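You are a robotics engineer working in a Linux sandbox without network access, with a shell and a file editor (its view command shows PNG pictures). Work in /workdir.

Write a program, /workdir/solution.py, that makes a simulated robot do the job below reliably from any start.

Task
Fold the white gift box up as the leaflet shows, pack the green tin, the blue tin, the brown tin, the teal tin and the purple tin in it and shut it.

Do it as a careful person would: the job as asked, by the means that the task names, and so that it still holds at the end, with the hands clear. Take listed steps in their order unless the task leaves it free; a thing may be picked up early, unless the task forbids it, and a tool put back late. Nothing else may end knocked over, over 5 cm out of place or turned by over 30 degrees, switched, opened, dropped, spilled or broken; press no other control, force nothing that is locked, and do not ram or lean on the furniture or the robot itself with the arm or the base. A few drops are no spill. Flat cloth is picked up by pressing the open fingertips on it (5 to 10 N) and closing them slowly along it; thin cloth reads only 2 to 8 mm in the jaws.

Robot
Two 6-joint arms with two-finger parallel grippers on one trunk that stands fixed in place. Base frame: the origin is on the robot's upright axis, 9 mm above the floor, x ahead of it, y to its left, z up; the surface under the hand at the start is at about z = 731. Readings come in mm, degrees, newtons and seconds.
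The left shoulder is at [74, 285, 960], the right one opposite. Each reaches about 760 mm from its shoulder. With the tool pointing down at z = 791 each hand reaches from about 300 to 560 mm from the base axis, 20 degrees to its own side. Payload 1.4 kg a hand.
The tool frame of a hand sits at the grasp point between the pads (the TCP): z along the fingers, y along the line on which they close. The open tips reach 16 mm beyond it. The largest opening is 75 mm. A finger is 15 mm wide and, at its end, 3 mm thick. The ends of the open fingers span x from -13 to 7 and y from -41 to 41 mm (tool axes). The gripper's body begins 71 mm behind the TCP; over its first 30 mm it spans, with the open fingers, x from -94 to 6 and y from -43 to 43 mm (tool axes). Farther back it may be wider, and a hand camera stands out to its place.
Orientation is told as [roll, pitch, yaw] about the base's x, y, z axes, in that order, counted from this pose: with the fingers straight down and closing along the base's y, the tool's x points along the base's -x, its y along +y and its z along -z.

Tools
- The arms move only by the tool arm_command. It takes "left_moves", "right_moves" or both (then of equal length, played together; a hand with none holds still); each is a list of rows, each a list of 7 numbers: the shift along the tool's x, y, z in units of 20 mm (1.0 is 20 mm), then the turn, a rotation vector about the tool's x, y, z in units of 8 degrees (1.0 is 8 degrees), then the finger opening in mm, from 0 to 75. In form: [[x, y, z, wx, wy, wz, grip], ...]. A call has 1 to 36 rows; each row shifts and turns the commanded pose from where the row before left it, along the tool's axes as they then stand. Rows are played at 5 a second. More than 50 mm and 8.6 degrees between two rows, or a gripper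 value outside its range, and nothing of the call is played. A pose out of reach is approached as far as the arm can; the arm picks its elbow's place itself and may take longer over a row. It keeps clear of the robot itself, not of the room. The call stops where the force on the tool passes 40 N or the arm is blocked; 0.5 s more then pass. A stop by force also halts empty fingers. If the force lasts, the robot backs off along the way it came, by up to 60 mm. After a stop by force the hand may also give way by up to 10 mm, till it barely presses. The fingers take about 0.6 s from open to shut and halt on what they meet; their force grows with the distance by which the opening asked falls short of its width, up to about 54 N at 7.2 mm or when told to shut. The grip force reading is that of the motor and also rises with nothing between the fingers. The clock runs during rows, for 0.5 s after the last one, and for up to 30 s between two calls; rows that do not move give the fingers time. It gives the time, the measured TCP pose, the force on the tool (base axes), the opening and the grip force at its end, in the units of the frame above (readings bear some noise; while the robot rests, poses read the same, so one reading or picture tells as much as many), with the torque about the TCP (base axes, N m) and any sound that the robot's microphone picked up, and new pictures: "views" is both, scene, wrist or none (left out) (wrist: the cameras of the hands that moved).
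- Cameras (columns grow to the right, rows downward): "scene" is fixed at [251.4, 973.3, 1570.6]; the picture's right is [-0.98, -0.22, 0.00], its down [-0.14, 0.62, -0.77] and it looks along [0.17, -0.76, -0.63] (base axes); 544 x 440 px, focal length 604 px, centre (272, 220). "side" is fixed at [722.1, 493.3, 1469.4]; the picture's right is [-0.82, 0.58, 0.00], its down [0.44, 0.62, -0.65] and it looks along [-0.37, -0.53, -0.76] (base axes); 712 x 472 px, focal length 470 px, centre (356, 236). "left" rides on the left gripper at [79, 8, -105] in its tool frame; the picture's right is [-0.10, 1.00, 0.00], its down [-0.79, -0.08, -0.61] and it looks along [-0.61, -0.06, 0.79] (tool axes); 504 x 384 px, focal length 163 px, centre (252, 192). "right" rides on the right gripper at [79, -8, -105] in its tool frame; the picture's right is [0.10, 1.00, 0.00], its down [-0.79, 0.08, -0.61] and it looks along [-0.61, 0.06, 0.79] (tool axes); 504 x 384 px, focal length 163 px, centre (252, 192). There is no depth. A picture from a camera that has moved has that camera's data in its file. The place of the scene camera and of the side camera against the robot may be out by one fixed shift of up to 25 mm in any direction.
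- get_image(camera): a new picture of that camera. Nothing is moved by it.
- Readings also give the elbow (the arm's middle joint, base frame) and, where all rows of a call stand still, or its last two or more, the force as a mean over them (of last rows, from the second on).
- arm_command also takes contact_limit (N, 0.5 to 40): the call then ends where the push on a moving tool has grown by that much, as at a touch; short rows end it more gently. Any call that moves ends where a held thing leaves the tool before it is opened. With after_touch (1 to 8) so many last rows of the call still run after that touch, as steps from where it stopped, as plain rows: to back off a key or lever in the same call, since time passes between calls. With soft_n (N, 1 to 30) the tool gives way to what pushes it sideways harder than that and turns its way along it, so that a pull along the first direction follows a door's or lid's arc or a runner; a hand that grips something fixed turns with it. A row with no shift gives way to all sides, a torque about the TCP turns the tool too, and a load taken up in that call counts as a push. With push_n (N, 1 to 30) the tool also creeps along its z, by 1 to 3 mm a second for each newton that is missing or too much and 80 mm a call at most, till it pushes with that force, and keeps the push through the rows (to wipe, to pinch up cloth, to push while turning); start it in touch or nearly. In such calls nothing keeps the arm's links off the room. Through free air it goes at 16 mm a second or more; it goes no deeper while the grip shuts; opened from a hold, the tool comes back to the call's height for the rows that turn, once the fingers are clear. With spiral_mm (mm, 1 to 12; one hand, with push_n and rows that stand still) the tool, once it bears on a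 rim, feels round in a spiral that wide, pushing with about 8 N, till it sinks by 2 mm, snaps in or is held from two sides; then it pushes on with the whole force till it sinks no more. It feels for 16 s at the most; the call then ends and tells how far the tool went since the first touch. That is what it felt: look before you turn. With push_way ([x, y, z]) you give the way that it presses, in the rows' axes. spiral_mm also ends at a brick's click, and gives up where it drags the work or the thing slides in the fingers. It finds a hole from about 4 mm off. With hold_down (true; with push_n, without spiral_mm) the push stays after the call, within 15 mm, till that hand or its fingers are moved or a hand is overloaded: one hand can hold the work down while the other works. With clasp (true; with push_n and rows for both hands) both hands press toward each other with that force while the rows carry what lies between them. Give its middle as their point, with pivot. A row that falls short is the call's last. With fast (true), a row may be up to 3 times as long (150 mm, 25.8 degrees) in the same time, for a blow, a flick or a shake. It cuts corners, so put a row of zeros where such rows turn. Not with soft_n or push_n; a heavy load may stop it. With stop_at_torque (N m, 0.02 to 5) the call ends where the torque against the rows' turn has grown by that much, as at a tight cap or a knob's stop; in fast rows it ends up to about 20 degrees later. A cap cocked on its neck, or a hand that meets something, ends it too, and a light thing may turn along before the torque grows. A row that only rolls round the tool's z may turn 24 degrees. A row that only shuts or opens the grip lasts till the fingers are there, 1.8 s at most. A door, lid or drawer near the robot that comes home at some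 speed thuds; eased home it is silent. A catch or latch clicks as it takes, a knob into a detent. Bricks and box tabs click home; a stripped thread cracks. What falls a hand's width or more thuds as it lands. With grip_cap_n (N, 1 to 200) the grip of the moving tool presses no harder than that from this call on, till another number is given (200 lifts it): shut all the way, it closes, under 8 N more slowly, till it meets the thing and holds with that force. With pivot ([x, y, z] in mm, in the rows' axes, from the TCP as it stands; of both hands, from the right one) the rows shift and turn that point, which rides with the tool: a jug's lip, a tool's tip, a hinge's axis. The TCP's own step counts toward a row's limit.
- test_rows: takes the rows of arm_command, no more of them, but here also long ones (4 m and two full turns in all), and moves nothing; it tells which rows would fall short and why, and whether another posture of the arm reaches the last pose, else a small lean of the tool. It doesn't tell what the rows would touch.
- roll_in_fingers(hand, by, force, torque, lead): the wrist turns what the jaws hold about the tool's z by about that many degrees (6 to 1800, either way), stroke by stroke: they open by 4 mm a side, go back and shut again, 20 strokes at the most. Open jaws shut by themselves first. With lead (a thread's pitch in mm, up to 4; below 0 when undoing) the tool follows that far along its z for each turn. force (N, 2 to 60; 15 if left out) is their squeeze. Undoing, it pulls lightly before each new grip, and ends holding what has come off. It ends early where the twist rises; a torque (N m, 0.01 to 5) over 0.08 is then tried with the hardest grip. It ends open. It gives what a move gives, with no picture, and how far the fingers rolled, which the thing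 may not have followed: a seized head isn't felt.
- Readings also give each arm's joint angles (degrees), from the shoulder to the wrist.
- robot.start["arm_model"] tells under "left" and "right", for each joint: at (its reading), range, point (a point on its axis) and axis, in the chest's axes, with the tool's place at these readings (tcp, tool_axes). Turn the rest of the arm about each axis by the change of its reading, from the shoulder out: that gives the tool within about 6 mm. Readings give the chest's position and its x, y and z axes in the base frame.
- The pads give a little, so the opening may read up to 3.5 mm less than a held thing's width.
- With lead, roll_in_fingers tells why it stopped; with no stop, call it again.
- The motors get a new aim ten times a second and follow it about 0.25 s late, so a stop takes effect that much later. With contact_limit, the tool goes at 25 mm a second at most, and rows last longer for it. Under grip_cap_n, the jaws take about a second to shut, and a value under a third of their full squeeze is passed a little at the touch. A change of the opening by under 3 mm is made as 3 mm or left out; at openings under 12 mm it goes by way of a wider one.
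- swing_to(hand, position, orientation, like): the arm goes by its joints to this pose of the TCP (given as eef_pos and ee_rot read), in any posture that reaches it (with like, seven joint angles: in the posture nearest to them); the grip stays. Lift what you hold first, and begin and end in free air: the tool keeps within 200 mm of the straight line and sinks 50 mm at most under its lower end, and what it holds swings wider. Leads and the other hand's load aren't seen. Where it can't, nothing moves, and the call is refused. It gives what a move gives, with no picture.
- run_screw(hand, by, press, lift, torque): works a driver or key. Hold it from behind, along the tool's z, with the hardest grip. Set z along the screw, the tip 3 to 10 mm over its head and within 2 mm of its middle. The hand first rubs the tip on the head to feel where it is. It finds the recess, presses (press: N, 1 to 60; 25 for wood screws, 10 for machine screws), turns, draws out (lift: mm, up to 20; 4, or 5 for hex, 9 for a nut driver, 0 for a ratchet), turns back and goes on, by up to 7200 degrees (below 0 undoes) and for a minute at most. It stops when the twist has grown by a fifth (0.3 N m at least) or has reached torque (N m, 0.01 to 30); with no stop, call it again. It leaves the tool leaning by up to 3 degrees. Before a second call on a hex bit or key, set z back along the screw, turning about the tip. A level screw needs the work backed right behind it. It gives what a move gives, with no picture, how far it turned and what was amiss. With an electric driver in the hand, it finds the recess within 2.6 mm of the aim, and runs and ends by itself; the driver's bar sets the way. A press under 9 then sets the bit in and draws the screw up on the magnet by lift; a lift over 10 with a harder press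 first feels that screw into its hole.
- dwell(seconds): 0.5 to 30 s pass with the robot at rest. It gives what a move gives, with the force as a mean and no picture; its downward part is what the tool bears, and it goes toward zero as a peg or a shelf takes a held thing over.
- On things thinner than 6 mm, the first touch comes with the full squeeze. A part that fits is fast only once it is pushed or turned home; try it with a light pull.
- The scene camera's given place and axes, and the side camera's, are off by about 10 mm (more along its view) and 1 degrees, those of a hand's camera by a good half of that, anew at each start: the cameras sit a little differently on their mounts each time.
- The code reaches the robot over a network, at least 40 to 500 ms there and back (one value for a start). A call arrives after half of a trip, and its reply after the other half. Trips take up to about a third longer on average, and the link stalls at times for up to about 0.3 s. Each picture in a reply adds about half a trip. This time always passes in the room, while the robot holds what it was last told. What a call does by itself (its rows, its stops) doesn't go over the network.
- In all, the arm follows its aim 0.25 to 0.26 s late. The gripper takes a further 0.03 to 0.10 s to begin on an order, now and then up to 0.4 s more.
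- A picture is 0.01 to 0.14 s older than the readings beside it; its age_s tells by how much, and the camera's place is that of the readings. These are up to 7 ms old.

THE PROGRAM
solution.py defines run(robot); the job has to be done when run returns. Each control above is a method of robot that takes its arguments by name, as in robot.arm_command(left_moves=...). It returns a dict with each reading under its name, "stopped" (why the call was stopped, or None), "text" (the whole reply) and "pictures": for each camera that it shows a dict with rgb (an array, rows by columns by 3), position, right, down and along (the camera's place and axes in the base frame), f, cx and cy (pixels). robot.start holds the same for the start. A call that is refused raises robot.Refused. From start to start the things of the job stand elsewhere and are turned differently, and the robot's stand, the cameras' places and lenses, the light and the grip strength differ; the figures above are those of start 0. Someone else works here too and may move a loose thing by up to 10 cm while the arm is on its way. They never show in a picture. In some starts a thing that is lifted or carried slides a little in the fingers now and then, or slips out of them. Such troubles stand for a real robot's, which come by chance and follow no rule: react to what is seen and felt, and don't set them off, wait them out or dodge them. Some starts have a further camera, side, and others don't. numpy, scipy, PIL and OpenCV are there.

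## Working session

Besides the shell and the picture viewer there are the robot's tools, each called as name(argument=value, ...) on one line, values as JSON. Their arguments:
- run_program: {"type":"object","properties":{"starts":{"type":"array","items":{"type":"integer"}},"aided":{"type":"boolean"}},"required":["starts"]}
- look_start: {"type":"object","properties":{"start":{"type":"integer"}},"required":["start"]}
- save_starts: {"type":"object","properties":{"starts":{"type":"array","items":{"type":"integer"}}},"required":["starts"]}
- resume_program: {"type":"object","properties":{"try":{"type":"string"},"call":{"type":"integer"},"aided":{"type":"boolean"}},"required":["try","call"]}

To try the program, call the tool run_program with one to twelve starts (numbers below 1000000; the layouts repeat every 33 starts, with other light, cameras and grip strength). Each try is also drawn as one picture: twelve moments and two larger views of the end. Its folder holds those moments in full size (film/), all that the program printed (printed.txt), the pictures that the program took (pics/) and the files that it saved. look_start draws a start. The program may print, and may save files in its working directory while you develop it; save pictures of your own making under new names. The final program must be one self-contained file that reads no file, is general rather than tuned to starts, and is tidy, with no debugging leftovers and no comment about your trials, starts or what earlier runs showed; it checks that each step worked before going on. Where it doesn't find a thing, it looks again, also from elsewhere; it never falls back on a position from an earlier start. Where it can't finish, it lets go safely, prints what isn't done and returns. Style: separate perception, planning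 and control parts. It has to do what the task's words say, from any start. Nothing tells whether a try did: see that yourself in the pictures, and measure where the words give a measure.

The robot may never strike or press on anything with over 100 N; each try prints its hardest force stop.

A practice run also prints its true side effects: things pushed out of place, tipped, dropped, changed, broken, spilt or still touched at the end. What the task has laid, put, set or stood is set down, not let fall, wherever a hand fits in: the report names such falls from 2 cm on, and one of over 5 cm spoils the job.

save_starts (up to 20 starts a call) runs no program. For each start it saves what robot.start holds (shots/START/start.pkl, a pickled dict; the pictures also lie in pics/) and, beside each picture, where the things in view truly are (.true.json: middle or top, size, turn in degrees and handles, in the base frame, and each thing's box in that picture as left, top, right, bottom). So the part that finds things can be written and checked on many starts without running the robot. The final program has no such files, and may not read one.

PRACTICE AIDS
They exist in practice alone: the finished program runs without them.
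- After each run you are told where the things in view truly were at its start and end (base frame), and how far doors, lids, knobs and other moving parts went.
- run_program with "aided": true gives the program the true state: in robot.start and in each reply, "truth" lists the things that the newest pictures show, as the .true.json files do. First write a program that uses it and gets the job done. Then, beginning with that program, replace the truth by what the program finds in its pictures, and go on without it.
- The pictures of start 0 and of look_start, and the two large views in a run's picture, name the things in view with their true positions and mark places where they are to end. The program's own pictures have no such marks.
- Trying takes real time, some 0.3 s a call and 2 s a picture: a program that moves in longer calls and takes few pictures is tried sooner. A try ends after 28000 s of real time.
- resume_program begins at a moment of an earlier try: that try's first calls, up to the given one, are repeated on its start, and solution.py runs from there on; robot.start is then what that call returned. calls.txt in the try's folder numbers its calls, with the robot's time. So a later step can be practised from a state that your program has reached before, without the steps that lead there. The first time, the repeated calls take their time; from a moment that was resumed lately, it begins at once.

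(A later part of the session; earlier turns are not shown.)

run_program(starts=[102,105,108,110,115,117,118,120,124,126,127,130], aided=true)

```text
start 102: the program ran to its end; ended at 2108 s after 1214 calls; force stops 1, the hardest at 40 N; side effects: none; picture: runs/103_start102/film.png
truly, at the start (base frame, mm): white gift box middle [434.0, 274.0, 751.0], turned -7.0 degrees; tin middle [276.0, -149.0, 762.0], turned 83.0 degrees; white gift box inside top [434.0, 276.0, 752.0], turned -7.0 degrees; tin middle [492.0, 19.0, 762.0], turned -153.0 degrees; tin middle [662.0, -67.0, 762.0], turned 63.0 degrees; tin middle [327.0, -56.0, 762.0], turned 13.0 degrees; tin middle [576.0, -111.0, 762.0], turned -10.0 degrees; white gift box left front ear middle [307.0, 168.0, 751.0], turned to -0.0 degrees (shut 90.0, open 0.0); driftwood stick middle [319.0, -253.0, 758.0], turned -104.0 degrees; white gift box left side middle [322.0, 288.0, 751.0], turned to 0.0 degrees (shut 90.0, open 0.0); white gift box front wall middle [420.0, 157.0, 751.0], turned to -0.0 degrees (shut 90.0, open 0.0); white gift box wall top middle [417.0, 132.0, 751.0], turned to -0.0 degrees (shut 90.0, open 0.0); driftwood stick middle [375.0, -279.0, 758.0], turned -103.0 degrees; white gift box inner wall middle [414.0, 108.0, 751.0], turned to 0.0 degrees (shut 90.0, open 0.0); driftwood stick middle [439.0, -266.0, 758.0], turned -99.0 degrees; white gift box left back ear middle [336.0, 405.0, 751.0], turned to 0.0 degrees (shut 90.0, open 0.0)
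truly, at the end (base frame, mm): stone tree base middle [405.0, -468.0, 879.0], turned -101.0 degrees; driftwood stick middle [375.0, -279.0, 758.0], turned -103.0 degrees; driftwood stick middle [319.0, -253.0, 758.0], turned -104.0 degrees; driftwood stick middle [439.0, -266.0, 758.0], turned -99.0 degrees; driftwood stick middle [491.0, -311.0, 758.0], turned -107.0 degrees; driftwood stick middle [554.0, -303.0, 758.0], turned -100.0 degrees; white gift box wall top middle [403.0, -83.0, 794.0], turned to 81.8 degrees (shut 90.0, open 0.0); driftwood stick middle [424.0, -629.0, 758.0], turned -96.0 degrees; white gift box front wall middle [403.0, -86.0, 772.0], turned to 89.4 degrees (shut 90.0, open 0.0); white gift box inner wall middle [403.0, -79.0, 774.0], turned to 97.1 degrees (shut 90.0, open 0.0); leaflet middle [663.0, -518.0, 882.0], turned -101.0 degrees; drag knob middle [484.0, 729.0, 759.0], turned -101.0 degrees; driftwood stick middle [486.0, -652.0, 758.0], turned -98.0 degrees; peg block middle [404.0, -732.0, 762.0], turned -101.0 degrees; white gift box left side middle [312.0, 11.0, 772.0], turned to 89.3 degrees (shut 90.0, open 0.0)
truly, parts that move: white gift box left front ear turns from 90 (shut) to 0 (open) degrees: -0 at the start, -11.4 to 142.5 on the way, 89.5 at the end; white gift box left side turns from 90 (shut) to 0 (open) degrees: 0 at the start, -0.1 to 139.8 on the way, 89.3 at the end; white gift box front wall turns from 90 (shut) to 0 (open) degrees: -0 at the start, -0 to 90.6 on the way, 89.4 at the end; white gift box wall top turns from 90 (shut) to 0 (open) degrees: -0 at the start, -0.8 to 122.4 on the way, 81.8 at the end; white gift box inner wall turns from 90 (shut) to 0 (open) degrees: 0 at the start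, -0.9 to 108.5 on the way, 97.1 at the end; white gift box left back ear turns from 90 (shut) to 0 (open) degrees: 0 at the start, -11.4 to 145.9 on the way, 89.5 at the end; white gift box lid turns from 90 (shut) to 0 (open) degrees: 0 at the start, -0.2 to 93.2 on the way, 93.2 at the end; white gift box back wall turns from 90 (shut) to 0 (open) degrees: -0 at the start, -0.5 to 90.6 on the way, 88.9 at the end
                                                                                                                                                                                                                                                                                                                                                                                                                                                                                                                                                                                                                                                                                                                                                                                                                                                                                                                                                                                                                                                                                                                                                                                                                                                                                                                                                                                                                                                                                                                                                                                                                                                                                                                                                                                                                                                                                                                                                                                                                                                            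                                                                                                                                                                                                                                                                                                                                                                                                                                                                                                                                      .

start 105: the program ran to its end; ended at 1751 s after 1066 calls; force stops 0; side effects: none; picture: runs/103_start105/film.png
truly, at the start (base frame, mm): white gift box middle [488.0, 249.0, 747.0], turned 15.0 degrees; tin middle [358.0, 40.0, 759.0], turned 159.0 degrees; white gift box inside top [487.0, 251.0, 749.0], turned 15.0 degrees; tin middle [484.0, 0.0, 759.0], turned -173.0 degrees; tin middle [343.0, -88.0, 759.0], turned -152.0 degrees; tin middle [615.0, 11.0, 759.0], turned -32.0 degrees; tin middle [710.0, 64.0, 759.0], turned 148.0 degrees; white gift box left side middle [378.0, 221.0, 747.0], turned to 0.0 degrees (shut 90.0, open 0.0); white gift box left back ear middle [349.0, 335.0, 747.0], turned to 0.0 degrees (shut 90.0, open 0.0); white gift box left front ear middle [408.0, 104.0, 747.0], turned to -0.0 degrees (shut 90.0, open 0.0); driftwood stick middle [406.0, -244.0, 754.0], turned -88.0 degrees; white gift box back wall middle [458.0, 364.0, 747.0], turned to -0.0 degrees (shut 90.0, open 0.0); white gift box front wall middle [517.0, 135.0, 747.0], turned to -0.0 degrees (shut 90.0, open 0.0); driftwood stick middle [467.0, -254.0, 754.0], turned -87.0 degrees; stone tree base middle [547.0, -427.0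, 876.0], turned -85.0 degrees; white gift box wall top middle [524.0, 110.0, 747.0], turned to 0.0 degrees (shut 90.0, open 0.0)
truly, at the end (base frame, mm): driftwood stick middle [406.0, -244.0, 754.0], turned -88.0 degrees; driftwood stick middle [467.0, -254.0, 754.0], turned -87.0 degrees; stone tree base middle [547.0, -427.0, 876.0], turned -85.0 degrees; driftwood stick middle [525.0, -224.0, 754.0], turned -83.0 degrees; white gift box wall top middle [401.0, -73.0, 791.0], turned to 80.7 degrees (shut 90.0, open 0.0); white gift box back wall middle [395.0, 118.0, 769.0], turned to 87.7 degrees (shut 90.0, open 0.0); driftwood stick middle [587.0, -253.0, 754.0], turned -91.0 degrees; white gift box front wall middle [401.0, -76.0, 769.0], turned to 89.4 degrees (shut 90.0, open 0.0); leaflet middle [722.0, 412.0, 879.0], turned -84.0 degrees; white gift box inner wall middle [401.0, -69.0, 770.0], turned to 98.2 degrees (shut 90.0, open 0.0); new spool middle [395.0, 754.0, 766.0], turned -175.0 degrees; drag knob middle [296.0, 745.0, 755.0], turned -85.0 degrees; driftwood stick middle [645.0, -228.0, 754.0], turned -84.0 degrees; driftwood stick middle [610.0, -578.0, 754.0], turned -80.0 degrees; white gift box lid middle [398.0, 27.0, 787.0], turned to 94.3 degrees (shut 90.0, open 0.0); corroded spool middle [525.0, 765.0, 766.0], turned -175.0 degrees
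truly, parts that move: white gift box left side turns from 90 (shut) to 0 (open) degrees: 0 at the start, 0 to 140.3 on the way, 89.5 at the end; white gift box left back ear turns from 90 (shut) to 0 (open) degrees: 0 at the start, -12.5 to 142.7 on the way, 89.4 at the end; white gift box left front ear turns from 90 (shut) to 0 (open) degrees: -0 at the start, -0.9 to 148 on the way, 89.5 at the end; white gift box back wall turns from 90 (shut) to 0 (open) degrees: -0 at the start, -0 to 90.6 on the way, 87.7 at the end; white gift box front wall turns from 90 (shut) to 0 (open) degrees: -0 at the start, -0 to 91.2 on the way, 89.4 at the end; white gift box wall top turns from 90 (shut) to 0 (open) degrees: 0 at the start, 0 to 105.6 on the way, 80.7 at the end; white gift box lid turns from 90 (shut) to 0 (open) degrees: 0 at the start, -1.6 to 94.3 on the way, 94.3 at the end; white gift box left lid wing turns from 90 (shut) to 0 (open) degrees: 0 at the start, 0 to 154.3 on the way, 90.9 at the end
                                                                                                                                                                                                                                                                                                                                                                                                                                                                                                                                                                                                                                                                                                                                                                                                                                                                                                                                                                                                                                                                                                                                                                                                                                                                                                                                                                                                                                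                                                                                                                                                                                                                                                                                                                                                                                                                                                                                                                                                                                                                                                                                                                                                                                                                                                                                                                                                                                                                                                                                                                                                                  .

start 108: the program did not end by itself; ended at 1676 s after 1003 calls; force stops 0; side effects: none; picture: runs/103_start108/film.png
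truly, at the start (base frame, mm): white gift box middle [447.0, 174.0, 745.0], turned -11.0 degrees; tin middle [331.0, -97.0, 757.0], turned -47.0 degrees; white gift box inside top [447.0, 175.0, 747.0], turned -11.0 degrees; tin middle [488.0, -83.0, 757.0], turned -175.0 degrees; tin middle [561.0, -165.0, 757.0], turned -83.0 degrees; tin middle [692.0, -84.0, 757.0], turned -128.0 degrees; tin middle [702.0, 26.0, 757.0], turned 39.0 degrees; white gift box left side middle [336.0, 196.0, 745.0], turned to 0.0 degrees (shut 90.0, open 0.0); white gift box left back ear middle [359.0, 311.0, 745.0], turned to 0.0 degrees (shut 90.0, open 0.0); white gift box left front ear middle [312.0, 78.0, 745.0], turned to 0.0 degrees (shut 90.0, open 0.0); white gift box back wall middle [470.0, 290.0, 745.0], turned to -0.0 degrees (shut 90.0, open 0.0); white gift box front wall middle [423.0, 58.0, 745.0], turned to -0.0 degrees (shut 90.0, open 0.0); white gift box wall top middle [418.0, 33.0, 745.0], turned to 0.0 degrees (shut 90.0, open 0.0); white gift box inner wall middle [414.0, 9.0, 745.0], turned to 0.0 degrees (shut 90.0, open 0.0); white gift box right side middle [558.0, 151.0, 745.0], turned to 0.0 degrees (shut 90.0, open 0.0); driftwood stick middle [359.0, -305.0, 752.0], turned -94.0 degrees
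truly, at the end (base frame, mm): white gift box middle [405.0, 68.0, 745.0], turned 4.0 degrees; driftwood stick middle [359.0, -305.0, 752.0], turned -94.0 degrees; driftwood stick middle [418.0, -320.0, 752.0], turned -93.0 degrees; driftwood stick middle [479.0, -296.0, 752.0], turned -89.0 degrees; stone tree base middle [482.0, -501.0, 873.0], turned -91.0 degrees; white gift box back wall middle [399.0, 165.0, 767.0], turned to 88.0 degrees (shut 90.0, open 0.0); driftwood stick middle [538.0, -331.0, 752.0], turned -97.0 degrees; white gift box left lid wing middle [319.0, 67.0, 768.0], turned to 92.0 degrees (shut 90.0, open 0.0); white gift box left side middle [314.0, 62.0, 767.0], turned to 89.4 degrees (shut 90.0, open 0.0); white gift box lid middle [405.0, 75.0, 785.0], turned to 94.1 degrees (shut 90.0, open 0.0); driftwood stick middle [598.0, -312.0, 752.0], turned -90.0 degrees; white gift box right lid wing middle [491.0, 78.0, 768.0], turned to 92.0 degrees (shut 90.0, open 0.0); white gift box wall top middle [411.0, -25.0, 789.0], turned to 81.6 degrees (shut 90.0, open 0.0); white gift box right side middle [497.0, 74.0, 767.0], turned to 89.4 degrees (shut 90.0, open 0.0); white gift box front wall middle [411.0, -29.0, 767.0], turned to 89.4 degrees (shut 90.0, open 0.0); driftwood stick middle [530.0, -656.0, 752.0], turned -86.0 degrees
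truly, parts that move: white gift box left side turns from 90 (shut) to 0 (open) degrees: 0 at the start, 0 to 136.6 on the way, 89.4 at the end; white gift box left back ear turns from 90 (shut) to 0 (open) degrees: 0 at the start, -4.6 to 141 on the way, 89.5 at the end; white gift box left front ear turns from 90 (shut) to 0 (open) degrees: 0 at the start, -4.6 to 142.6 on the way, 89.5 at the end; white gift box back wall turns from 90 (shut) to 0 (open) degrees: -0 at the start, -0 to 90.6 on the way, 88 at the end; white gift box front wall turns from 90 (shut) to 0 (open) degrees: -0 at the start, -0.1 to 91 on the way, 89.4 at the end; white gift box wall top turns from 90 (shut) to 0 (open) degrees: 0 at the start, -0.9 to 116.7 on the way, 81.6 at the end; white gift box inner wall turns from 90 (shut) to 0 (open) degrees: 0 at the start, -0.4 to 107.4 on the way, 97.4 at the end; white gift box right side turns from 90 (shut) to 0 (open) degrees: 0 at the start, 0 to 136.8 on the way, 89.4 at the end
0) #463  -0.6
    r[0 -127](0,32,-15) reach=1 #470 
  check #497 box[370 150 744 7] err[-6 -1 0 0] front=23/24 rim=70/64 inner=0/6
11 rolling the front wall over #497
    l[94 60](-90,30,-1) #500 
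     miss [ 9.  -3.4 11.8]
   !! 536 ['heard: click, click']
    r[50 -164](-0,20,0) #515 
  check #548 box[370 150 745 7] err[-6 -1 1 0] side+=90/89 side-=88/79 front ear+=92/90 front ear-=81/90 front=90/89 rim=82/81 inner=98/98
12 pressing the tabs home #548
13 loosening the lid #548
    r[0 35](90,20,-12) #555  -0.2
    l[0 372](-0,-0,-6) #562  0.9
  check #589 box[369 150 745 7] err[-7 -1 1 0] front ear-=80/90 lid=10/7
14 raising the back wall #589
    r[-45 -20](90,42,0) #594  -1.6
    l[35 355](0,25,-24) #601 
  check #620 box[368 154 745 7] err[-8 2 1 0] front ear-=79/90 back=46/42 lid=9/13
15 folding wing+ #620
  goal [388 54 39] []
    l[-92 0](-90,-0,0) #623 
  moved #645 box[395 52 744 39] err[-8 0 0 -0] front ear-=79/90
    r[-45 10](-30,-0,12) #650  0.6
    l[113 214](-94,20,3) #659 
  check #688 box[395 52 744 39] err[-8 -0 0 -0] front ear-=79/90 back=45/42 lid=10/13 wing+=93/92
16 folding wing- #688
    r[-45 -20](-90,-0,0) #691  -0.3
    l[-113 214](-86,0,-3) #698 
  check #725 box[395 51 744 39] err[-7 -2 0 -0] front ear-=79/90 back=38/39 lid=14/12 wing-=93/93
17 folding the flap #725
  goal [395 71 3] []
    l[-92 0](-90,-0,0) #728 
  moved #746 box[397 73 744 4] err[-7 -0 0 -0] front ear-=79/90
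    r[-45 -20](-0,-0,12) #749  0.0
    l[0 252](0,40,42) #756 
  check #785 box[397 75 744 4] err[-8 2 0 1] front ear-=79/90 back=37/36 lid=11/13 flap=81/79
18 pack #785
  tins br[560 -167]e2 gr[330 -98]e1 bl[489 -83]e1 te[694 -84]e2 pu[704 24]e3
    r[-85 -161](105,15,0) #790 [-46 -44 3]
     green packed [-47 -45 3] e13
    r[78 -159](30,15,0) #814 [-46 48 3]
     blue packed [-48 48 3] e6
    r[147 -247](-0,15,0) #840 [0 2 3]
     brown packed [-3 2 3] e9
    r[317 -163](106,-0,-50) #866 [203 -202 -6]
     teal  [200 -196 -6] e8
    r[205 -203](-15,30,0) #878 [46 -44 3]
     teal packed [39 -41 3] e7
    r[338 -69](-84,-0,62) #906 [215 -80 -6]
     purple  [221 -82 -6] e6
    r[248 -52](-44,0,50) #918 [159 -147 -6]
     purple  [165 -137 -6] e3
    r[164 -130](30,30,0) #930 [46 48 3]
     purple packed [41 48 3] e9
  check #959 box[397 73 744 4] err[-7 -0 0 1] front ear-=79/90 back=34/36 lid=15/13
19 shutting the lid #959
    l[0 249](0,15,-50) #962 
     miss [6.3 3.5 6.4]
     miss [7.  5.1 5.8]
     miss [ 7.3  6.4 10.5]
    r[0 4](-0,30,-4) #967

start 110: the program ran to its end; ended at 2784 s after 1377 calls; force stops 0; side effects: none; picture: runs/103_start110/film.png
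truly, at the start (base frame, mm): white gift box middle [278.0, 198.0, 748.0], turned 47.0 degrees; tin middle [305.0, -89.0, 760.0], turned -174.0 degrees; white gift box inside top [277.0, 199.0, 750.0], turned 47.0 degrees; tin middle [494.0, -30.0, 760.0], turned 133.0 degrees; tin middle [715.0, 22.0, 760.0], turned -4.0 degrees; tin middle [669.0, 128.0, 760.0], turned -41.0 degrees; tin middle [566.0, 89.0, 760.0], turned 160.0 degrees; white gift box left front ear middle [290.0, 33.0, 748.0], turned to 0.0 degrees (shut 90.0, open 0.0); white gift box inner wall middle [401.0, 85.0, 748.0], turned to 0.0 degrees (shut 90.0, open 0.0); white gift box wall top middle [383.0, 101.0, 748.0], turned to 0.0 degrees (shut 90.0, open 0.0); white gift box left side middle [201.0, 115.0, 748.0], turned to 0.0 degrees (shut 90.0, open 0.0); white gift box front wall middle [365.0, 118.0, 748.0], turned to -0.0 degrees (shut 90.0, open 0.0); white gift box right side middle [354.0, 281.0, 748.0], turned to 0.0 degrees (shut 90.0, open 0.0); white gift box back wall middle [191.0, 278.0, 748.0], turned to -0.0 degrees (shut 90.0, open 0.0); driftwood stick middle [477.0, -256.0, 755.0], turned -63.0 degrees; white gift box right front ear middle [443.0, 200.0, 748.0], turned to -0.0 degrees (shut 90.0, open 0.0)
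truly, at the end (base frame, mm): leaflet middle [527.0, 378.0, 879.0], turned -56.0 degrees; driftwood stick middle [477.0, -256.0, 755.0], turned -63.0 degrees; driftwood stick middle [536.0, -239.0, 755.0], turned -62.0 degrees; garage door panel middle [594.0, 651.0, 982.0], turned to -0.0 degrees (shut 0.0, open 88.0); white gift box wall top middle [409.0, -89.0, 792.0], turned to 82.0 degrees (shut 90.0, open 0.0); white gift box front wall middle [409.0, -92.0, 770.0], turned to 89.4 degrees (shut 90.0, open 0.0); white gift box inner wall middle [408.0, -85.0, 771.0], turned to 97.0 degrees (shut 90.0, open 0.0); white gift box back wall middle [363.0, 97.0, 770.0], turned to 87.5 degrees (shut 90.0, open 0.0); driftwood stick middle [575.0, -187.0, 755.0], turned -58.0 degrees; corroded spool middle [154.0, 708.0, 767.0], turned -150.0 degrees; stone tree base middle [682.0, -362.0, 876.0], turned -60.0 degrees; new spool middle [42.0, 642.0, 767.0], turned -150.0 degrees; white gift box left side middle [297.0, -20.0, 770.0], turned to 89.5 degrees (shut 90.0, open 0.0); white gift box left lid wing middle [302.0, -14.0, 771.0], turned to 93.0 degrees (shut 90.0, open 0.0); driftwood stick middle [645.0, -187.0, 755.0], turned -66.0 degrees; white gift box lid middle [385.0, 9.0, 788.0], turned to 94.5 degrees (shut 90.0, open 0.0)
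truly, parts that move: white gift box left front ear turns from 90 (shut) to 0 (open) degrees: 0 at the start, -14.2 to 130.8 on the way, 89.5 at the end; white gift box inner wall turns from 90 (shut) to 0 (open) degrees: 0 at the start, 0 to 108.1 on the way, 97 at the end; white gift box wall top turns from 90 (shut) to 0 (open) degrees: 0 at the start, 0 to 120.6 on the way, 82 at the end; white gift box left side turns from 90 (shut) to 0 (open) degrees: 0 at the start, 0 to 141.1 on the way, 89.5 at the end; white gift box front wall turns from 90 (shut) to 0 (open) degrees: -0 at the start, -0 to 90.7 on the way, 89.4 at the end; white gift box right side turns from 90 (shut) to 0 (open) degrees: 0 at the start, 0 to 136.6 on the way, 90.2 at the end; white gift box back wall turns from 90 (shut) to 0 (open) degrees: -0 at the start, -1.2 to 90.6 on the way, 87.5 at the end; white gift box right front ear turns from 90 (shut) to 0 (open) degrees: -0 at the start, -4.7 to 139.9 on the way, 89.6 at the end
                                                                                                                                                                                                                                                                                                                                                                                                                                                                                                                                                                                                                                                                                                                                                                                                                                                                                                                                                                                                                                                                                                                                                                                                                                                                                                                                                                                                                            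                                                                                                                                                                                                                                                                                                                                                                                                                                                                                                                                                                                                                                                                                                                                                                                                                                                                                                                                                                                                                                                                                                                                                                      .

start 115: the program ran to its end; ended at 2817 s after 1318 calls; force stops 0; side effects: none; picture: runs/103_start115/film.png
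truly, at the start (base frame, mm): white gift box middle [502.0, -14.0, 743.0], turned 19.0 degrees; tin middle [344.0, -284.0, 754.0], turned 140.0 degrees; white gift box inside top [502.0, -13.0, 744.0], turned 19.0 degrees; tin middle [357.0, -185.0, 754.0], turned 140.0 degrees; tin middle [595.0, -255.0, 754.0], turned -98.0 degrees; tin middle [758.0, -302.0, 754.0], turned -60.0 degrees; tin middle [759.0, -172.0, 754.0], turned -73.0 degrees; white gift box left back ear middle [358.0, 61.0, 743.0], turned to 0.0 degrees (shut 90.0, open 0.0); white gift box left side middle [395.0, -50.0, 743.0], turned to 0.0 degrees (shut 90.0, open 0.0); white gift box left front ear middle [433.0, -164.0, 743.0], turned to -0.0 degrees (shut 90.0, open 0.0); white gift box left lid wing middle [330.0, 175.0, 743.0], turned to 0.0 degrees (shut 90.0, open 0.0); white gift box back wall middle [465.0, 98.0, 743.0], turned to -0.0 degrees (shut 90.0, open 0.0); driftwood stick middle [367.0, -452.0, 750.0], turned -99.0 degrees; white gift box lid middle [429.0, 205.0, 743.0], turned to 0.0 degrees (shut 90.0, open 0.0); white gift box wall top middle [548.0, -150.0, 743.0], turned to 0.0 degrees (shut 90.0, open 0.0); white gift box inner wall middle [556.0, -173.0, 743.0], turned to 0.0 degrees (shut 90.0, open 0.0)
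truly, at the end (base frame, mm): white gift box middle [401.0, 13.0, 743.0], turned -1.0 degrees; driftwood stick middle [367.0, -452.0, 750.0], turned -99.0 degrees; driftwood stick middle [424.0, -473.0, 750.0], turned -98.0 degrees; driftwood stick middle [487.0, -455.0, 750.0], turned -94.0 degrees; drag knob middle [449.0, 540.0, 751.0], turned -96.0 degrees; driftwood stick middle [543.0, -496.0, 750.0], turned -102.0 degrees; white gift box wall top middle [400.0, -81.0, 786.0], turned to 84.8 degrees (shut 90.0, open 0.0); white gift box front wall middle [400.0, -84.0, 764.0], turned to 89.3 degrees (shut 90.0, open 0.0); driftwood stick middle [605.0, -482.0, 750.0], turned -95.0 degrees; stone tree base middle [470.0, -659.0, 871.0], turned -96.0 degrees; white gift box inner wall middle [400.0, -77.0, 765.0], turned to 94.2 degrees (shut 90.0, open 0.0); new spool middle [549.0, 530.0, 761.0], turned 174.0 degrees
truly, parts that move: white gift box left back ear turns from 90 (shut) to 0 (open) degrees: 0 at the start, -7.2 to 136.5 on the way, 89.4 at the end; white gift box left side turns from 90 (shut) to 0 (open) degrees: 0 at the start, 0 to 137.8 on the way, 89.4 at the end; white gift box left front ear turns from 90 (shut) to 0 (open) degrees: -0 at the start, -7.3 to 137.2 on the way, 89.5 at the end; white gift box left lid wing turns from 90 (shut) to 0 (open) degrees: 0 at the start, 0 to 155 on the way, 91.8 at the end; white gift box back wall turns from 90 (shut) to 0 (open) degrees: -0 at the start, -0 to 90.6 on the way, 87.8 at the end; white gift box lid turns from 90 (shut) to 0 (open) degrees: 0 at the start, -1.8 to 94.3 on the way, 94.3 at the end; white gift box wall top turns from 90 (shut) to 0 (open) degrees: 0 at the start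, -0.1 to 117.4 on the way, 84.8 at the end; white gift box inner wall turns from 90 (shut) to 0 (open) degrees: 0 at the start, -0.1 to 106.6 on the way, 94.2 at the end
                                                                                                                                                                                                                                                                                                                                                                                                                                                                                                                                                                                                                                                                                                                                                                                                                                                                                                                                                                                                                                                                                                                                                                                                                                                                                                                                                                                                                                                                                                                                                                                                                                                                                                                                                                                                                                                                                                                                                                                                                                                                                                                                                                                                                                                                                                                     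                                                                                                                                                                                                                                                                             .

start 117: the program ran to its end; ended at 1779 s after 1029 calls; force stops 0; side effects: none; picture: runs/103_start117/film.png
truly, at the start (base frame, mm): white gift box middle [395.0, 252.0, 741.0], turned 4.0 degrees; tin middle [391.0, 9.0, 752.0], turned 126.0 degrees; white gift box inside top [395.0, 254.0, 742.0], turned 4.0 degrees; tin middle [486.0, -40.0, 752.0], turned 103.0 degrees; tin middle [583.0, 112.0, 752.0], turned -144.0 degrees; tin middle [629.0, 29.0, 752.0], turned -104.0 degrees; tin middle [697.0, 105.0, 752.0], turned -129.0 degrees; white gift box left front ear middle [290.0, 125.0, 741.0], turned to 0.0 degrees (shut 90.0, open 0.0); white gift box left side middle [282.0, 245.0, 741.0], turned to 0.0 degrees (shut 90.0, open 0.0); white gift box front wall middle [403.0, 134.0, 741.0], turned to -0.0 degrees (shut 90.0, open 0.0); white gift box wall top middle [405.0, 109.0, 741.0], turned to 0.0 degrees (shut 90.0, open 0.0); white gift box inner wall middle [406.0, 85.0, 741.0], turned to 0.0 degrees (shut 90.0, open 0.0); white gift box left back ear middle [275.0, 362.0, 741.0], turned to 0.0 degrees (shut 90.0, open 0.0); white gift box back wall middle [388.0, 370.0, 741.0], turned to -0.0 degrees (shut 90.0, open 0.0); driftwood stick middle [488.0, -229.0, 748.0], turned -79.0 degrees; white gift box right front ear middle [516.0, 139.0, 741.0], turned to 0.0 degrees (shut 90.0, open 0.0)
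truly, at the end (base frame, mm): white gift box back wall middle [407.0, 198.0, 763.0], turned to 87.4 degrees (shut 90.0, open 0.0); driftwood stick middle [488.0, -229.0, 748.0], turned -79.0 degrees; driftwood stick middle [549.0, -228.0, 748.0], turned -78.0 degrees; white gift box lid middle [408.0, 107.0, 781.0], turned to 94.6 degrees (shut 90.0, open 0.0); white gift box left lid wing middle [321.0, 104.0, 764.0], turned to 90.9 degrees (shut 90.0, open 0.0); white gift box left side middle [316.0, 100.0, 763.0], turned to 89.5 degrees (shut 90.0, open 0.0); leaflet middle [691.0, 391.0, 872.0], turned -70.0 degrees; stone tree base middle [657.0, -387.0, 869.0], turned -76.0 degrees; new spool middle [315.0, 754.0, 759.0], turned -166.0 degrees; driftwood stick middle [602.0, -189.0, 748.0], turned -74.0 degrees; white gift box right side middle [500.0, 101.0, 763.0], turned to 89.5 degrees (shut 90.0, open 0.0); drag knob middle [218.0, 730.0, 749.0], turned -76.0 degrees; white gift box wall top middle [409.0, 7.0, 785.0], turned to 81.9 degrees (shut 90.0, open 0.0)
truly, parts that move: white gift box left front ear turns from 90 (shut) to 0 (open) degrees: 0 at the start, -3.6 to 136.4 on the way, 89.5 at the end; white gift box left side turns from 90 (shut) to 0 (open) degrees: 0 at the start, 0 to 136.1 on the way, 89.5 at the end; white gift box front wall turns from 90 (shut) to 0 (open) degrees: -0 at the start, -0.1 to 90.8 on the way, 89.4 at the end; white gift box wall top turns from 90 (shut) to 0 (open) degrees: 0 at the start, -0.2 to 108.3 on the way, 81.9 at the end; white gift box inner wall turns from 90 (shut) to 0 (open) degrees: 0 at the start, 0 to 109.4 on the way, 97 at the end; white gift box left back ear turns from 90 (shut) to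 0 (open) degrees: 0 at the start, -3.6 to 141.4 on the way, 89.3 at the end; white gift box back wall turns from 90 (shut) to 0 (open) degrees: -0 at the start, -0.2 to 90.6 on the way, 87.4 at the end; white gift box right front ear turns from 90 (shut) to 0 (open) degrees: 0 at the start, -7.9 to 137.8 on the way, 89.9 at the end
                                                                                                                                                                                                                                                                                                                                                                                                                                                                                                                                                                                                                                                                                                                                                                                                                                                                                                                                                                                                                                                                                                                                                                                                                                                                                                                                                                                                                                                                                                                                                                                                                                                                                                                                                                                                                                                                                                                                                                                                                                                                                                                                                 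                                                                                                                                                                                                                                                                                                                                                                                                                                                 .

start 118: the program ran to its end; ended at 2024 s after 1042 calls; force stops 1, the hardest at 43 N; side effects: glass box on the floor; picture: runs/103_start118/film.png
truly, at the start (base frame, mm): white gift box middle [509.0, -41.0, 744.0], turned 22.0 degrees; tin middle [351.0, -211.0, 756.0], turned -85.0 degrees; white gift box inside top [509.0, -39.0, 746.0], turned 22.0 degrees; tin middle [477.0, -361.0, 756.0], turned -11.0 degrees; tin middle [459.0, -263.0, 756.0], turned -31.0 degrees; tin middle [617.0, -304.0, 756.0], turned 158.0 degrees; tin middle [708.0, -220.0, 756.0], turned 79.0 degrees; white gift box left back ear middle [360.0, 25.0, 745.0], turned to 0.0 degrees (shut 90.0, open 0.0); driftwood stick middle [346.0, -506.0, 752.0], turned -102.0 degrees; white gift box left side middle [404.0, -84.0, 744.0], turned to 0.0 degrees (shut 90.0, open 0.0); white gift box left lid wing middle [325.0, 137.0, 744.0], turned to 0.0 degrees (shut 90.0, open 0.0); driftwood stick middle [402.0, -530.0, 751.0], turned -101.0 degrees; driftwood stick middle [466.0, -515.0, 751.0], turned -97.0 degrees; white gift box left front ear middle [450.0, -195.0, 744.0], turned to 0.0 degrees (shut 90.0, open 0.0); white gift box back wall middle [465.0, 69.0, 745.0], turned to -0.0 degrees (shut 90.0, open 0.0); white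 gift box lid middle [422.0, 173.0, 744.0], turned to 0.0 degrees (shut 90.0, open 0.0)
truly, at the end (base frame, mm): tin middle [145.0, 419.0, 31.0], turned -15.0 degrees; tin middle [411.0, 39.0, 756.0], turned 158.0 degrees; tin middle [462.0, 82.0, 756.0], turned 77.0 degrees; driftwood stick middle [346.0, -506.0, 752.0], turned -102.0 degrees; driftwood stick middle [402.0, -530.0, 751.0], turned -101.0 degrees; driftwood stick middle [466.0, -515.0, 751.0], turned -97.0 degrees; driftwood stick middle [519.0, -559.0, 752.0], turned -105.0 degrees; driftwood stick middle [581.0, -549.0, 751.0], turned -98.0 degrees; stone tree base middle [437.0, -718.0, 873.0], turned -99.0 degrees
truly, parts that move: white gift box left back ear turns from 90 (shut) to 0 (open) degrees: 0 at the start, -5.8 to 132.3 on the way, 85.1 at the end; white gift box left side turns from 90 (shut) to 0 (open) degrees: 0 at the start, 0 to 137.2 on the way, 88.6 at the end; white gift box left lid wing turns from 90 (shut) to 0 (open) degrees: 0 at the start, -0.4 to 152.8 on the way, 88.8 at the end; white gift box left front ear turns from 90 (shut) to 0 (open) degrees: 0 at the start, -5.9 to 139.8 on the way, 89.5 at the end; white gift box back wall turns from 90 (shut) to 0 (open) degrees: -0 at the start, -0 to 90.6 on the way, 47 at the end; white gift box lid turns from 90 (shut) to 0 (open) degrees: 0 at the start, -1.8 to 67 on the way, 53.2 at the end; white gift box right lid wing turns from 90 (shut) to 0 (open) degrees: 0 at the start, 0 to 156.4 on the way, 92.3 at the end; white gift box lid flap turns from 90 (shut) to 0 (open) degrees: 0 at the start, -14.1 to 134.5 on the way, 90.7 at the end
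                                                                                                                                                                                                                                                                                                                                                                                                                                                                                                                                                                                                                                                                                                                                                                                                                                                                                                                                                                                                                                                                                                                                                                                                                                                                                                                                                                                                                                                                                                                                                                                                                                                                                                                                                                                                                                                                                                                                                                                                                                                                                                                                                                                                                                                                                                                                                                                                                                                                                                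                                                                                                  .

start 120: the program ran to its end; ended at 1641 s after 945 calls; force stops 0; side effects: none; picture: runs/103_start120/film.png
truly, at the start (base frame, mm): white gift box middle [487.0, -22.0, 742.0], turned -10.0 degrees; tin middle [285.0, -341.0, 754.0], turned 8.0 degrees; white gift box inside top [488.0, -20.0, 744.0], turned -10.0 degrees; tin middle [584.0, -299.0, 754.0], turned -34.0 degrees; tin middle [329.0, -237.0, 754.0], turned -134.0 degrees; tin middle [434.0, -313.0, 754.0], turned 79.0 degrees; tin middle [689.0, -346.0, 754.0], turned 173.0 degrees; white gift box left side middle [376.0, -2.0, 742.0], turned to 0.0 degrees (shut 90.0, open 0.0); white gift box left back ear middle [397.0, 114.0, 742.0], turned to 0.0 degrees (shut 90.0, open 0.0); white gift box left front ear middle [355.0, -120.0, 742.0], turned to -0.0 degrees (shut 90.0, open 0.0); driftwood stick middle [297.0, -488.0, 749.0], turned -105.0 degrees; white gift box back wall middle [508.0, 95.0, 742.0], turned to -0.0 degrees (shut 90.0, open 0.0); white gift box inner wall middle [458.0, -187.0, 742.0], turned to 0.0 degrees (shut 90.0, open 0.0); white gift box left lid wing middle [426.0, 227.0, 742.0], turned to 0.0 degrees (shut 90.0, open 0.0); white gift box front wall middle [467.0, -138.0, 742.0], turned to -0.0 degrees (shut 90.0, open 0.0); white gift box wall top middle [462.0, -163.0, 742.0], turned to 0.0 degrees (shut 90.0, open 0.0)
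truly, at the end (base frame, mm): driftwood stick middle [297.0, -488.0, 749.0], turned -105.0 degrees; driftwood stick middle [352.0, -515.0, 749.0], turned -104.0 degrees; driftwood stick middle [416.0, -504.0, 749.0], turned -100.0 degrees; driftwood stick middle [467.0, -551.0, 749.0], turned -108.0 degrees; white gift box back wall middle [404.0, 116.0, 764.0], turned to 87.9 degrees (shut 90.0, open 0.0); driftwood stick middle [530.0, -544.0, 749.0], turned -101.0 degrees; drag knob middle [497.0, 510.0, 750.0], turned -122.0 degrees; white gift box wall top middle [405.0, -75.0, 786.0], turned to 80.1 degrees (shut 90.0, open 0.0); white gift box left lid wing middle [318.0, 23.0, 765.0], turned to 92.3 degrees (shut 90.0, open 0.0); white gift box front wall middle [405.0, -78.0, 764.0], turned to 89.4 degrees (shut 90.0, open 0.0); white gift box left side middle [313.0, 19.0, 764.0], turned to 89.4 degrees (shut 90.0, open 0.0); white gift box inner wall middle [405.0, -71.0, 765.0], turned to 98.8 degrees (shut 90.0, open 0.0); white gift box lid middle [404.0, 25.0, 782.0], turned to 94.2 degrees (shut 90.0, open 0.0); stone tree base middle [377.0, -705.0, 871.0], turned -102.0 degrees; new spool middle [584.0, 468.0, 761.0], turned 168.0 degrees; white gift box right lid wing middle [491.0, 23.0, 765.0], turned to 91.9 degrees (shut 90.0, open 0.0)
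truly, parts that move: white gift box left side turns from 90 (shut) to 0 (open) degrees: 0 at the start, 0 to 136.9 on the way, 89.4 at the end; white gift box left back ear turns from 90 (shut) to 0 (open) degrees: 0 at the start, -1 to 135.9 on the way, 89.4 at the end; white gift box left front ear turns from 90 (shut) to 0 (open) degrees: -0 at the start, -5.3 to 140.5 on the way, 89.5 at the end; white gift box back wall turns from 90 (shut) to 0 (open) degrees: -0 at the start, -0.4 to 90.6 on the way, 87.9 at the end; white gift box inner wall turns from 90 (shut) to 0 (open) degrees: 0 at the start, -0.1 to 100.8 on the way, 98.8 at the end; white gift box left lid wing turns from 90 (shut) to 0 (open) degrees: 0 at the start, -0.9 to 156 on the way, 92.3 at the end; white gift box front wall turns from 90 (shut) to 0 (open) degrees: -0 at the start, -0 to 90.7 on the way, 89.4 at the end; white gift box wall top turns from 90 (shut) to 0 (open) degrees: 0 at the start, -0.1 to 113.5 on the way, 80.1 at the end
                                                                                                                                                                                                                                                                                                                                                                                                                                                                                                                                                                                                                                                                                                                                                                                                                                                                                                                                                                                                                                                                                                                                                                                                                                                                                                                                                                                                                   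                                                                                                                                                                                                                                                                                                                                                                                                                                                                                                                                                                                                                                                                                                                                                                                                                                                                                                                                                                                                                                                                                                                                                                               .

start 124: the program ran to its end; ended at 2011 s after 1132 calls; force stops 0; side effects: none; picture: runs/103_start124/film.png
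truly, at the start (base frame, mm): white gift box middle [487.0, 22.0, 733.0], turned -2.0 degrees; tin middle [337.0, -190.0, 745.0], turned 140.0 degrees; white gift box inside top [487.0, 23.0, 735.0], turned -2.0 degrees; tin middle [285.0, -89.0, 745.0], turned -124.0 degrees; tin middle [594.0, -215.0, 745.0], turned 119.0 degrees; tin middle [739.0, -100.0, 745.0], turned -51.0 degrees; tin middle [686.0, -282.0, 745.0], turned -92.0 degrees; white gift box left back ear middle [378.0, 142.0, 733.0], turned to 0.0 degrees (shut 90.0, open 0.0); white gift box left side middle [374.0, 25.0, 733.0], turned to 0.0 degrees (shut 90.0, open 0.0); driftwood stick middle [333.0, -360.0, 740.0], turned -101.0 degrees; driftwood stick middle [390.0, -384.0, 740.0], turned -100.0 degrees; white gift box back wall middle [491.0, 140.0, 733.0], turned to -0.0 degrees (shut 90.0, open 0.0); white gift box left front ear middle [371.0, -95.0, 733.0], turned to -0.0 degrees (shut 90.0, open 0.0); driftwood stick middle [453.0, -368.0, 740.0], turned -96.0 degrees; white gift box left lid wing middle [390.0, 259.0, 733.0], turned to 0.0 degrees (shut 90.0, open 0.0); white gift box inner wall middle [482.0, -146.0, 733.0], turned to 0.0 degrees (shut 90.0, open 0.0)
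truly, at the end (base frame, mm): white gift box inside top [385.0, 27.0, 735.0], turned 1.0 degrees; driftwood stick middle [333.0, -360.0, 740.0], turned -101.0 degrees; driftwood stick middle [390.0, -384.0, 740.0], turned -100.0 degrees; driftwood stick middle [453.0, -368.0, 740.0], turned -96.0 degrees; driftwood stick middle [507.0, -411.0, 740.0], turned -104.0 degrees; stone tree base middle [428.0, -572.0, 862.0], turned -98.0 degrees; driftwood stick middle [570.0, -400.0, 740.0], turned -97.0 degrees; drag knob middle [454.0, 628.0, 741.0], turned -98.0 degrees; white gift box wall top middle [386.0, -68.0, 777.0], turned to 81.4 degrees (shut 90.0, open 0.0); white gift box front wall middle [387.0, -72.0, 755.0], turned to 89.4 degrees (shut 90.0, open 0.0); white gift box inner wall middle [386.0, -64.0, 756.0], turned to 97.5 degrees (shut 90.0, open 0.0); new spool middle [553.0, 613.0, 752.0], turned 172.0 degrees
truly, parts that move: white gift box left back ear turns from 90 (shut) to 0 (open) degrees: 0 at the start, -8.4 to 141.1 on the way, 89.4 at the end; white gift box left side turns from 90 (shut) to 0 (open) degrees: 0 at the start, -0.1 to 138.4 on the way, 89.4 at the end; white gift box back wall turns from 90 (shut) to 0 (open) degrees: -0 at the start, -1.8 to 90.6 on the way, 88.3 at the end; white gift box left front ear turns from 90 (shut) to 0 (open) degrees: -0 at the start, -8.4 to 145.1 on the way, 89.5 at the end; white gift box left lid wing turns from 90 (shut) to 0 (open) degrees: 0 at the start, 0 to 155.4 on the way, 92.9 at the end; white gift box inner wall turns from 90 (shut) to 0 (open) degrees: 0 at the start, -2.9 to 109.4 on the way, 97.5 at the end; white gift box lid turns from 90 (shut) to 0 (open) degrees: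 0 at the start, -0.1 to 93.8 on the way, 93.8 at the end; white gift box right lid wing turns from 90 (shut) to 0 (open) degrees: 0 at the start, 0 to 155.4 on the way, 92.8 at the end
                                                                                                                                                                                                                                                                                                                                                                                                                                                                                                                                                                                                                                                                                                                                                                                                                                                                                                                                                                                                                                                                                                                                                                                                                                                                                                                                                                                                                                                                                                                                                                                                                                                                                                                                                                                                                                                                                                                                                                                                                                                                                                                                                                                                                                                                                                      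                                                                                                                                                                                                                                                                                            .

start 126: the program ran to its end; ended at 2308 s after 1095 calls; force stops 0; side effects: none; picture: runs/103_start126/film.png
truly, at the start (base frame, mm): white gift box middle [392.0, 181.0, 737.0], turned 9.0 degrees; tin middle [378.0, -111.0, 748.0], turned -101.0 degrees; white gift box inside top [392.0, 183.0, 738.0], turned 9.0 degrees; tin middle [478.0, -60.0, 748.0], turned -135.0 degrees; tin middle [598.0, 41.0, 748.0], turned 18.0 degrees; tin middle [672.0, -25.0, 748.0], turned -31.0 degrees; tin middle [723.0, 113.0, 748.0], turned 88.0 degrees; white gift box left front ear middle [298.0, 45.0, 737.0], turned to 0.0 degrees (shut 90.0, open 0.0); white gift box inner wall middle [417.0, 16.0, 737.0], turned to 0.0 degrees (shut 90.0, open 0.0); white gift box left side middle [280.0, 164.0, 737.0], turned to 0.0 degrees (shut 90.0, open 0.0); white gift box left back ear middle [263.0, 281.0, 737.0], turned to 0.0 degrees (shut 90.0, open 0.0); white gift box back wall middle [374.0, 298.0, 737.0], turned to -0.0 degrees (shut 90.0, open 0.0); white gift box wall top middle [413.0, 40.0, 737.0], turned to 0.0 degrees (shut 90.0, open 0.0); white gift box front wall middle [410.0, 64.0, 737.0], turned to -0.0 degrees (shut 90.0, open 0.0); driftwood stick middle [454.0, -248.0, 744.0], turned -81.0 degrees; white gift box left lid wing middle [255.0, 397.0, 737.0], turned to 0.0 degrees (shut 90.0, open 0.0)
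truly, at the end (base frame, mm): white gift box inside top [410.0, 86.0, 738.0], turned -1.0 degrees; white gift box back wall middle [412.0, 182.0, 759.0], turned to 88.1 degrees (shut 90.0, open 0.0); driftwood stick middle [454.0, -248.0, 744.0], turned -81.0 degrees; white gift box lid middle [410.0, 91.0, 777.0], turned to 94.0 degrees (shut 90.0, open 0.0); white gift box left lid wing middle [324.0, 90.0, 760.0], turned to 92.5 degrees (shut 90.0, open 0.0); driftwood stick middle [516.0, -249.0, 744.0], turned -80.0 degrees; white gift box left side middle [319.0, 86.0, 759.0], turned to 89.4 degrees (shut 90.0, open 0.0); leaflet middle [662.0, 411.0, 868.0], turned -77.0 degrees; white gift box right lid wing middle [497.0, 87.0, 760.0], turned to 92.6 degrees (shut 90.0, open 0.0); stone tree base middle [618.0, -411.0, 865.0], turned -78.0 degrees; white gift box right side middle [502.0, 83.0, 759.0], turned to 89.4 degrees (shut 90.0, open 0.0); driftwood stick middle [569.0, -212.0, 744.0], turned -76.0 degrees; white gift box wall top middle [409.0, -9.0, 781.0], turned to 80.7 degrees (shut 90.0, open 0.0); white gift box inner wall middle [409.0, -5.0, 760.0], turned to 98.2 degrees (shut 90.0, open 0.0); driftwood stick middle [635.0, -233.0, 744.0], turned -84.0 degrees; white gift box front wall middle [409.0, -13.0, 759.0], turned to 89.4 degrees (shut 90.0, open 0.0)
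truly, parts that move: white gift box left front ear turns from 90 (shut) to 0 (open) degrees: 0 at the start, -4.7 to 140.1 on the way, 89.5 at the end; white gift box inner wall turns from 90 (shut) to 0 (open) degrees: 0 at the start, -0.2 to 109.3 on the way, 98.2 at the end; white gift box left side turns from 90 (shut) to 0 (open) degrees: 0 at the start, 0 to 136.6 on the way, 89.4 at the end; white gift box left back ear turns from 90 (shut) to 0 (open) degrees: 0 at the start, -4.7 to 142.2 on the way, 89.4 at the end; white gift box back wall turns from 90 (shut) to 0 (open) degrees: -0 at the start, -0 to 90.6 on the way, 88.1 at the end; white gift box wall top turns from 90 (shut) to 0 (open) degrees: 0 at the start, -0.2 to 115.5 on the way, 80.7 at the end; white gift box front wall turns from 90 (shut) to 0 (open) degrees: -0 at the start, -0.2 to 90.7 on the way, 89.4 at the end; white gift box left lid wing turns from 90 (shut) to 0 (open) degrees: 0 at the start, 0 to 155.8 on the way, 92.5 at the end
                                                                                                                                                                                                                                                                                                                                                                                                                                                                                                                                                                                                                                                                                                                                                                                                                                                                                                                                                                                                                                                                                                                                                                                                                                                                                                                                                                                                                   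                                                                                                                                                                                                                                                                                                                                                                                                                                                                                                                                                                                                                                                                                                                                                                                                                                                                                                                                                                                                                                                                                                                                                                               .

start 127: the program ran to its end; ended at 2047 s after 1141 calls; force stops 0; side effects: none; picture: runs/103_start127/film.png
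truly, at the start (base frame, mm): white gift box middle [487.0, 117.0, 738.0], turned -6.0 degrees; tin middle [359.0, -109.0, 750.0], turned -150.0 degrees; white gift box inside top [487.0, 119.0, 740.0], turned -6.0 degrees; tin middle [483.0, -131.0, 750.0], turned 100.0 degrees; tin middle [332.0, -198.0, 750.0], turned -98.0 degrees; tin middle [641.0, -176.0, 750.0], turned 180.0 degrees; tin middle [730.0, -72.0, 750.0], turned -63.0 degrees; white gift box left side middle [374.0, 129.0, 738.0], turned to 0.0 degrees (shut 90.0, open 0.0); white gift box left front ear middle [361.0, 10.0, 738.0], turned to 0.0 degrees (shut 90.0, open 0.0); driftwood stick middle [386.0, -317.0, 745.0], turned -99.0 degrees; driftwood stick middle [443.0, -338.0, 745.0], turned -98.0 degrees; white gift box left back ear middle [387.0, 246.0, 738.0], turned to 0.0 degrees (shut 90.0, open 0.0); white gift box front wall middle [474.0, -1.0, 738.0], turned to -0.0 degrees (shut 90.0, open 0.0); white gift box wall top middle [471.0, -25.0, 738.0], turned to 0.0 degrees (shut 90.0, open 0.0); driftwood stick middle [506.0, -319.0, 745.0], turned -94.0 degrees; white gift box inner wall middle [468.0, -50.0, 738.0], turned to 0.0 degrees (shut 90.0, open 0.0)
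truly, at the end (base frame, mm): driftwood stick middle [386.0, -317.0, 745.0], turned -99.0 degrees; driftwood stick middle [443.0, -338.0, 745.0], turned -98.0 degrees; driftwood stick middle [506.0, -319.0, 745.0], turned -94.0 degrees; white gift box back wall middle [405.0, 115.0, 760.0], turned to 87.2 degrees (shut 90.0, open 0.0); stone tree base middle [491.0, -523.0, 866.0], turned -96.0 degrees; driftwood stick middle [562.0, -360.0, 745.0], turned -102.0 degrees; white gift box lid middle [407.0, 24.0, 778.0], turned to 94.8 degrees (shut 90.0, open 0.0); white gift box wall top middle [409.0, -76.0, 781.0], turned to 89.5 degrees (shut 90.0, open 0.0); white gift box front wall middle [409.0, -80.0, 760.0], turned to 89.3 degrees (shut 90.0, open 0.0); white gift box left lid wing middle [321.0, 20.0, 761.0], turned to 92.7 degrees (shut 90.0, open 0.0); white gift box inner wall middle [409.0, -73.0, 760.0], turned to 89.5 degrees (shut 90.0, open 0.0); driftwood stick middle [624.0, -346.0, 745.0], turned -95.0 degrees; white gift box left side middle [315.0, 15.0, 760.0], turned to 89.5 degrees (shut 90.0, open 0.0); white gift box right side middle [499.0, 19.0, 760.0], turned to 89.5 degrees (shut 90.0, open 0.0); drag knob middle [458.0, 676.0, 746.0], turned -96.0 degrees; new spool middle [558.0, 666.0, 757.0], turned 174.0 degrees
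truly, parts that move: white gift box left side turns from 90 (shut) to 0 (open) degrees: 0 at the start, 0 to 136.7 on the way, 89.5 at the end; white gift box left front ear turns from 90 (shut) to 0 (open) degrees: 0 at the start, -4.9 to 135.2 on the way, 89.5 at the end; white gift box left back ear turns from 90 (shut) to 0 (open) degrees: 0 at the start, -1.3 to 135.5 on the way, 89.3 at the end; white gift box front wall turns from 90 (shut) to 0 (open) degrees: -0 at the start, -0.1 to 90.7 on the way, 89.3 at the end; white gift box wall top turns from 90 (shut) to 0 (open) degrees: 0 at the start, -3.9 to 97.9 on the way, 89.5 at the end; white gift box inner wall turns from 90 (shut) to 0 (open) degrees: 0 at the start, -3 to 109.7 on the way, 89.5 at the end; white gift box lid turns from 90 (shut) to 0 (open) degrees: 0 at the start, -1.6 to 94.9 on the way, 94.8 at the end; white gift box back wall turns from 90 (shut) to 0 (open) degrees: -0 at the start, -0 to 90.6 on the way, 87.2 at the end
                                                                                                                                                                                                                                                                                                                                                                                                                                                                                                                                                                                                                                                                                                                                                                                                                                                                                                                                                                                                                                                                                                                                                                                                                                                                                                                                                                                                                              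                                                                                                                                                                                                                                                                                                                                                                                                                                                                                                                                                                                                                                                                                                                                                                                                                                                                                                                                                                                                                                                                                                                                                                    .

start 130: the program ran to its end; ended at 1961 s after 1028 calls; force stops 0; side effects: none; picture: runs/103_start130/film.png
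truly, at the start (base frame, mm): white gift box middle [416.0, 241.0, 740.0], turned 38.0 degrees; tin middle [428.0, -57.0, 752.0], turned 12.0 degrees; white gift box inside top [415.0, 243.0, 742.0], turned 38.0 degrees; tin middle [328.0, -68.0, 752.0], turned 100.0 degrees; tin middle [664.0, 49.0, 752.0], turned 164.0 degrees; tin middle [335.0, 24.0, 752.0], turned 119.0 degrees; tin middle [675.0, 181.0, 752.0], turned 81.0 degrees; white gift box left side middle [327.0, 171.0, 740.0], turned to 0.0 degrees (shut 90.0, open 0.0); white gift box left back ear middle [254.0, 264.0, 740.0], turned to 0.0 degrees (shut 90.0, open 0.0); white gift box back wall middle [342.0, 334.0, 740.0], turned to -0.0 degrees (shut 90.0, open 0.0); white gift box left front ear middle [401.0, 77.0, 740.0], turned to 0.0 degrees (shut 90.0, open 0.0); white gift box front wall middle [489.0, 148.0, 740.0], turned to -0.0 degrees (shut 90.0, open 0.0); white gift box left lid wing middle [189.0, 361.0, 740.0], turned to 0.0 degrees (shut 90.0, open 0.0); white gift box right side middle [505.0, 311.0, 740.0], turned to 0.0 degrees (shut 90.0, open 0.0); white gift box lid middle [272.0, 423.0, 740.0], turned to 0.0 degrees (shut 90.0, open 0.0); white gift box right back ear middle [432.0, 404.0, 740.0], turned to 0.0 degrees (shut 90.0, open 0.0)
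truly, at the end (base frame, mm): driftwood stick middle [419.0, -216.0, 747.0], turned -80.0 degrees; driftwood stick middle [480.0, -217.0, 747.0], turned -79.0 degrees; leaflet middle [638.0, 474.0, 871.0], turned -75.0 degrees; stone tree base middle [584.0, -378.0, 868.0], turned -77.0 degrees; white gift box back wall middle [413.0, 117.0, 762.0], turned to 87.8 degrees (shut 90.0, open 0.0); white gift box wall top middle [415.0, -74.0, 784.0], turned to 80.3 degrees (shut 90.0, open 0.0); driftwood stick middle [538.0, -178.0, 747.0], turned -84.0 degrees; white gift box front wall middle [415.0, -77.0, 762.0], turned to 89.4 degrees (shut 90.0, open 0.0); white gift box inner wall middle [415.0, -70.0, 763.0], turned to 98.6 degrees (shut 90.0, open 0.0); driftwood stick middle [599.0, -200.0, 747.0], turned -83.0 degrees; white gift box lid middle [414.0, 26.0, 780.0], turned to 94.3 degrees (shut 90.0, open 0.0); new spool middle [266.0, 770.0, 759.0], turned -167.0 degrees; driftwood stick middle [668.0, -517.0, 747.0], turned -72.0 degrees; white gift box left lid wing middle [328.0, 23.0, 763.0], turned to 93.2 degrees (shut 90.0, open 0.0); white gift box left side middle [322.0, 19.0, 762.0], turned to 89.4 degrees (shut 90.0, open 0.0)
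truly, parts that move: white gift box left side turns from 90 (shut) to 0 (open) degrees: 0 at the start, -0.1 to 136.2 on the way, 89.4 at the end; white gift box left back ear turns from 90 (shut) to 0 (open) degrees: 0 at the start, -3.8 to 136.6 on the way, 89.4 at the end; white gift box back wall turns from 90 (shut) to 0 (open) degrees: -0 at the start, -0 to 90.6 on the way, 87.8 at the end; white gift box left front ear turns from 90 (shut) to 0 (open) degrees: 0 at the start, -3.8 to 134.2 on the way, 89.5 at the end; white gift box front wall turns from 90 (shut) to 0 (open) degrees: -0 at the start, -0 to 90.7 on the way, 89.4 at the end; white gift box left lid wing turns from 90 (shut) to 0 (open) degrees: 0 at the start, 0 to 156.7 on the way, 93.2 at the end; white gift box right side turns from 90 (shut) to 0 (open) degrees: 0 at the start, 0 to 135.4 on the way, 89.4 at the end; white gift box lid turns from 90 (shut) to 0 (open) degrees: 0 at the start, -1.8 to 94.3 on the way, 94.3 at the end
                                                                                                                                                                                                                                                                                                                                                                                                                                                                                                                                                                                                                                                                                                                                                                                                                                                                                                                                                                                                                                                                                                                                                                                                                                                                                                                                                                                                                           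                                                                                                                                                                                                                                                                                                                                                                                                                                                                                                                                                                                                                                                                                                                                                                                                                                                                                                                                                                                                                                                                                                                                                                       .
```

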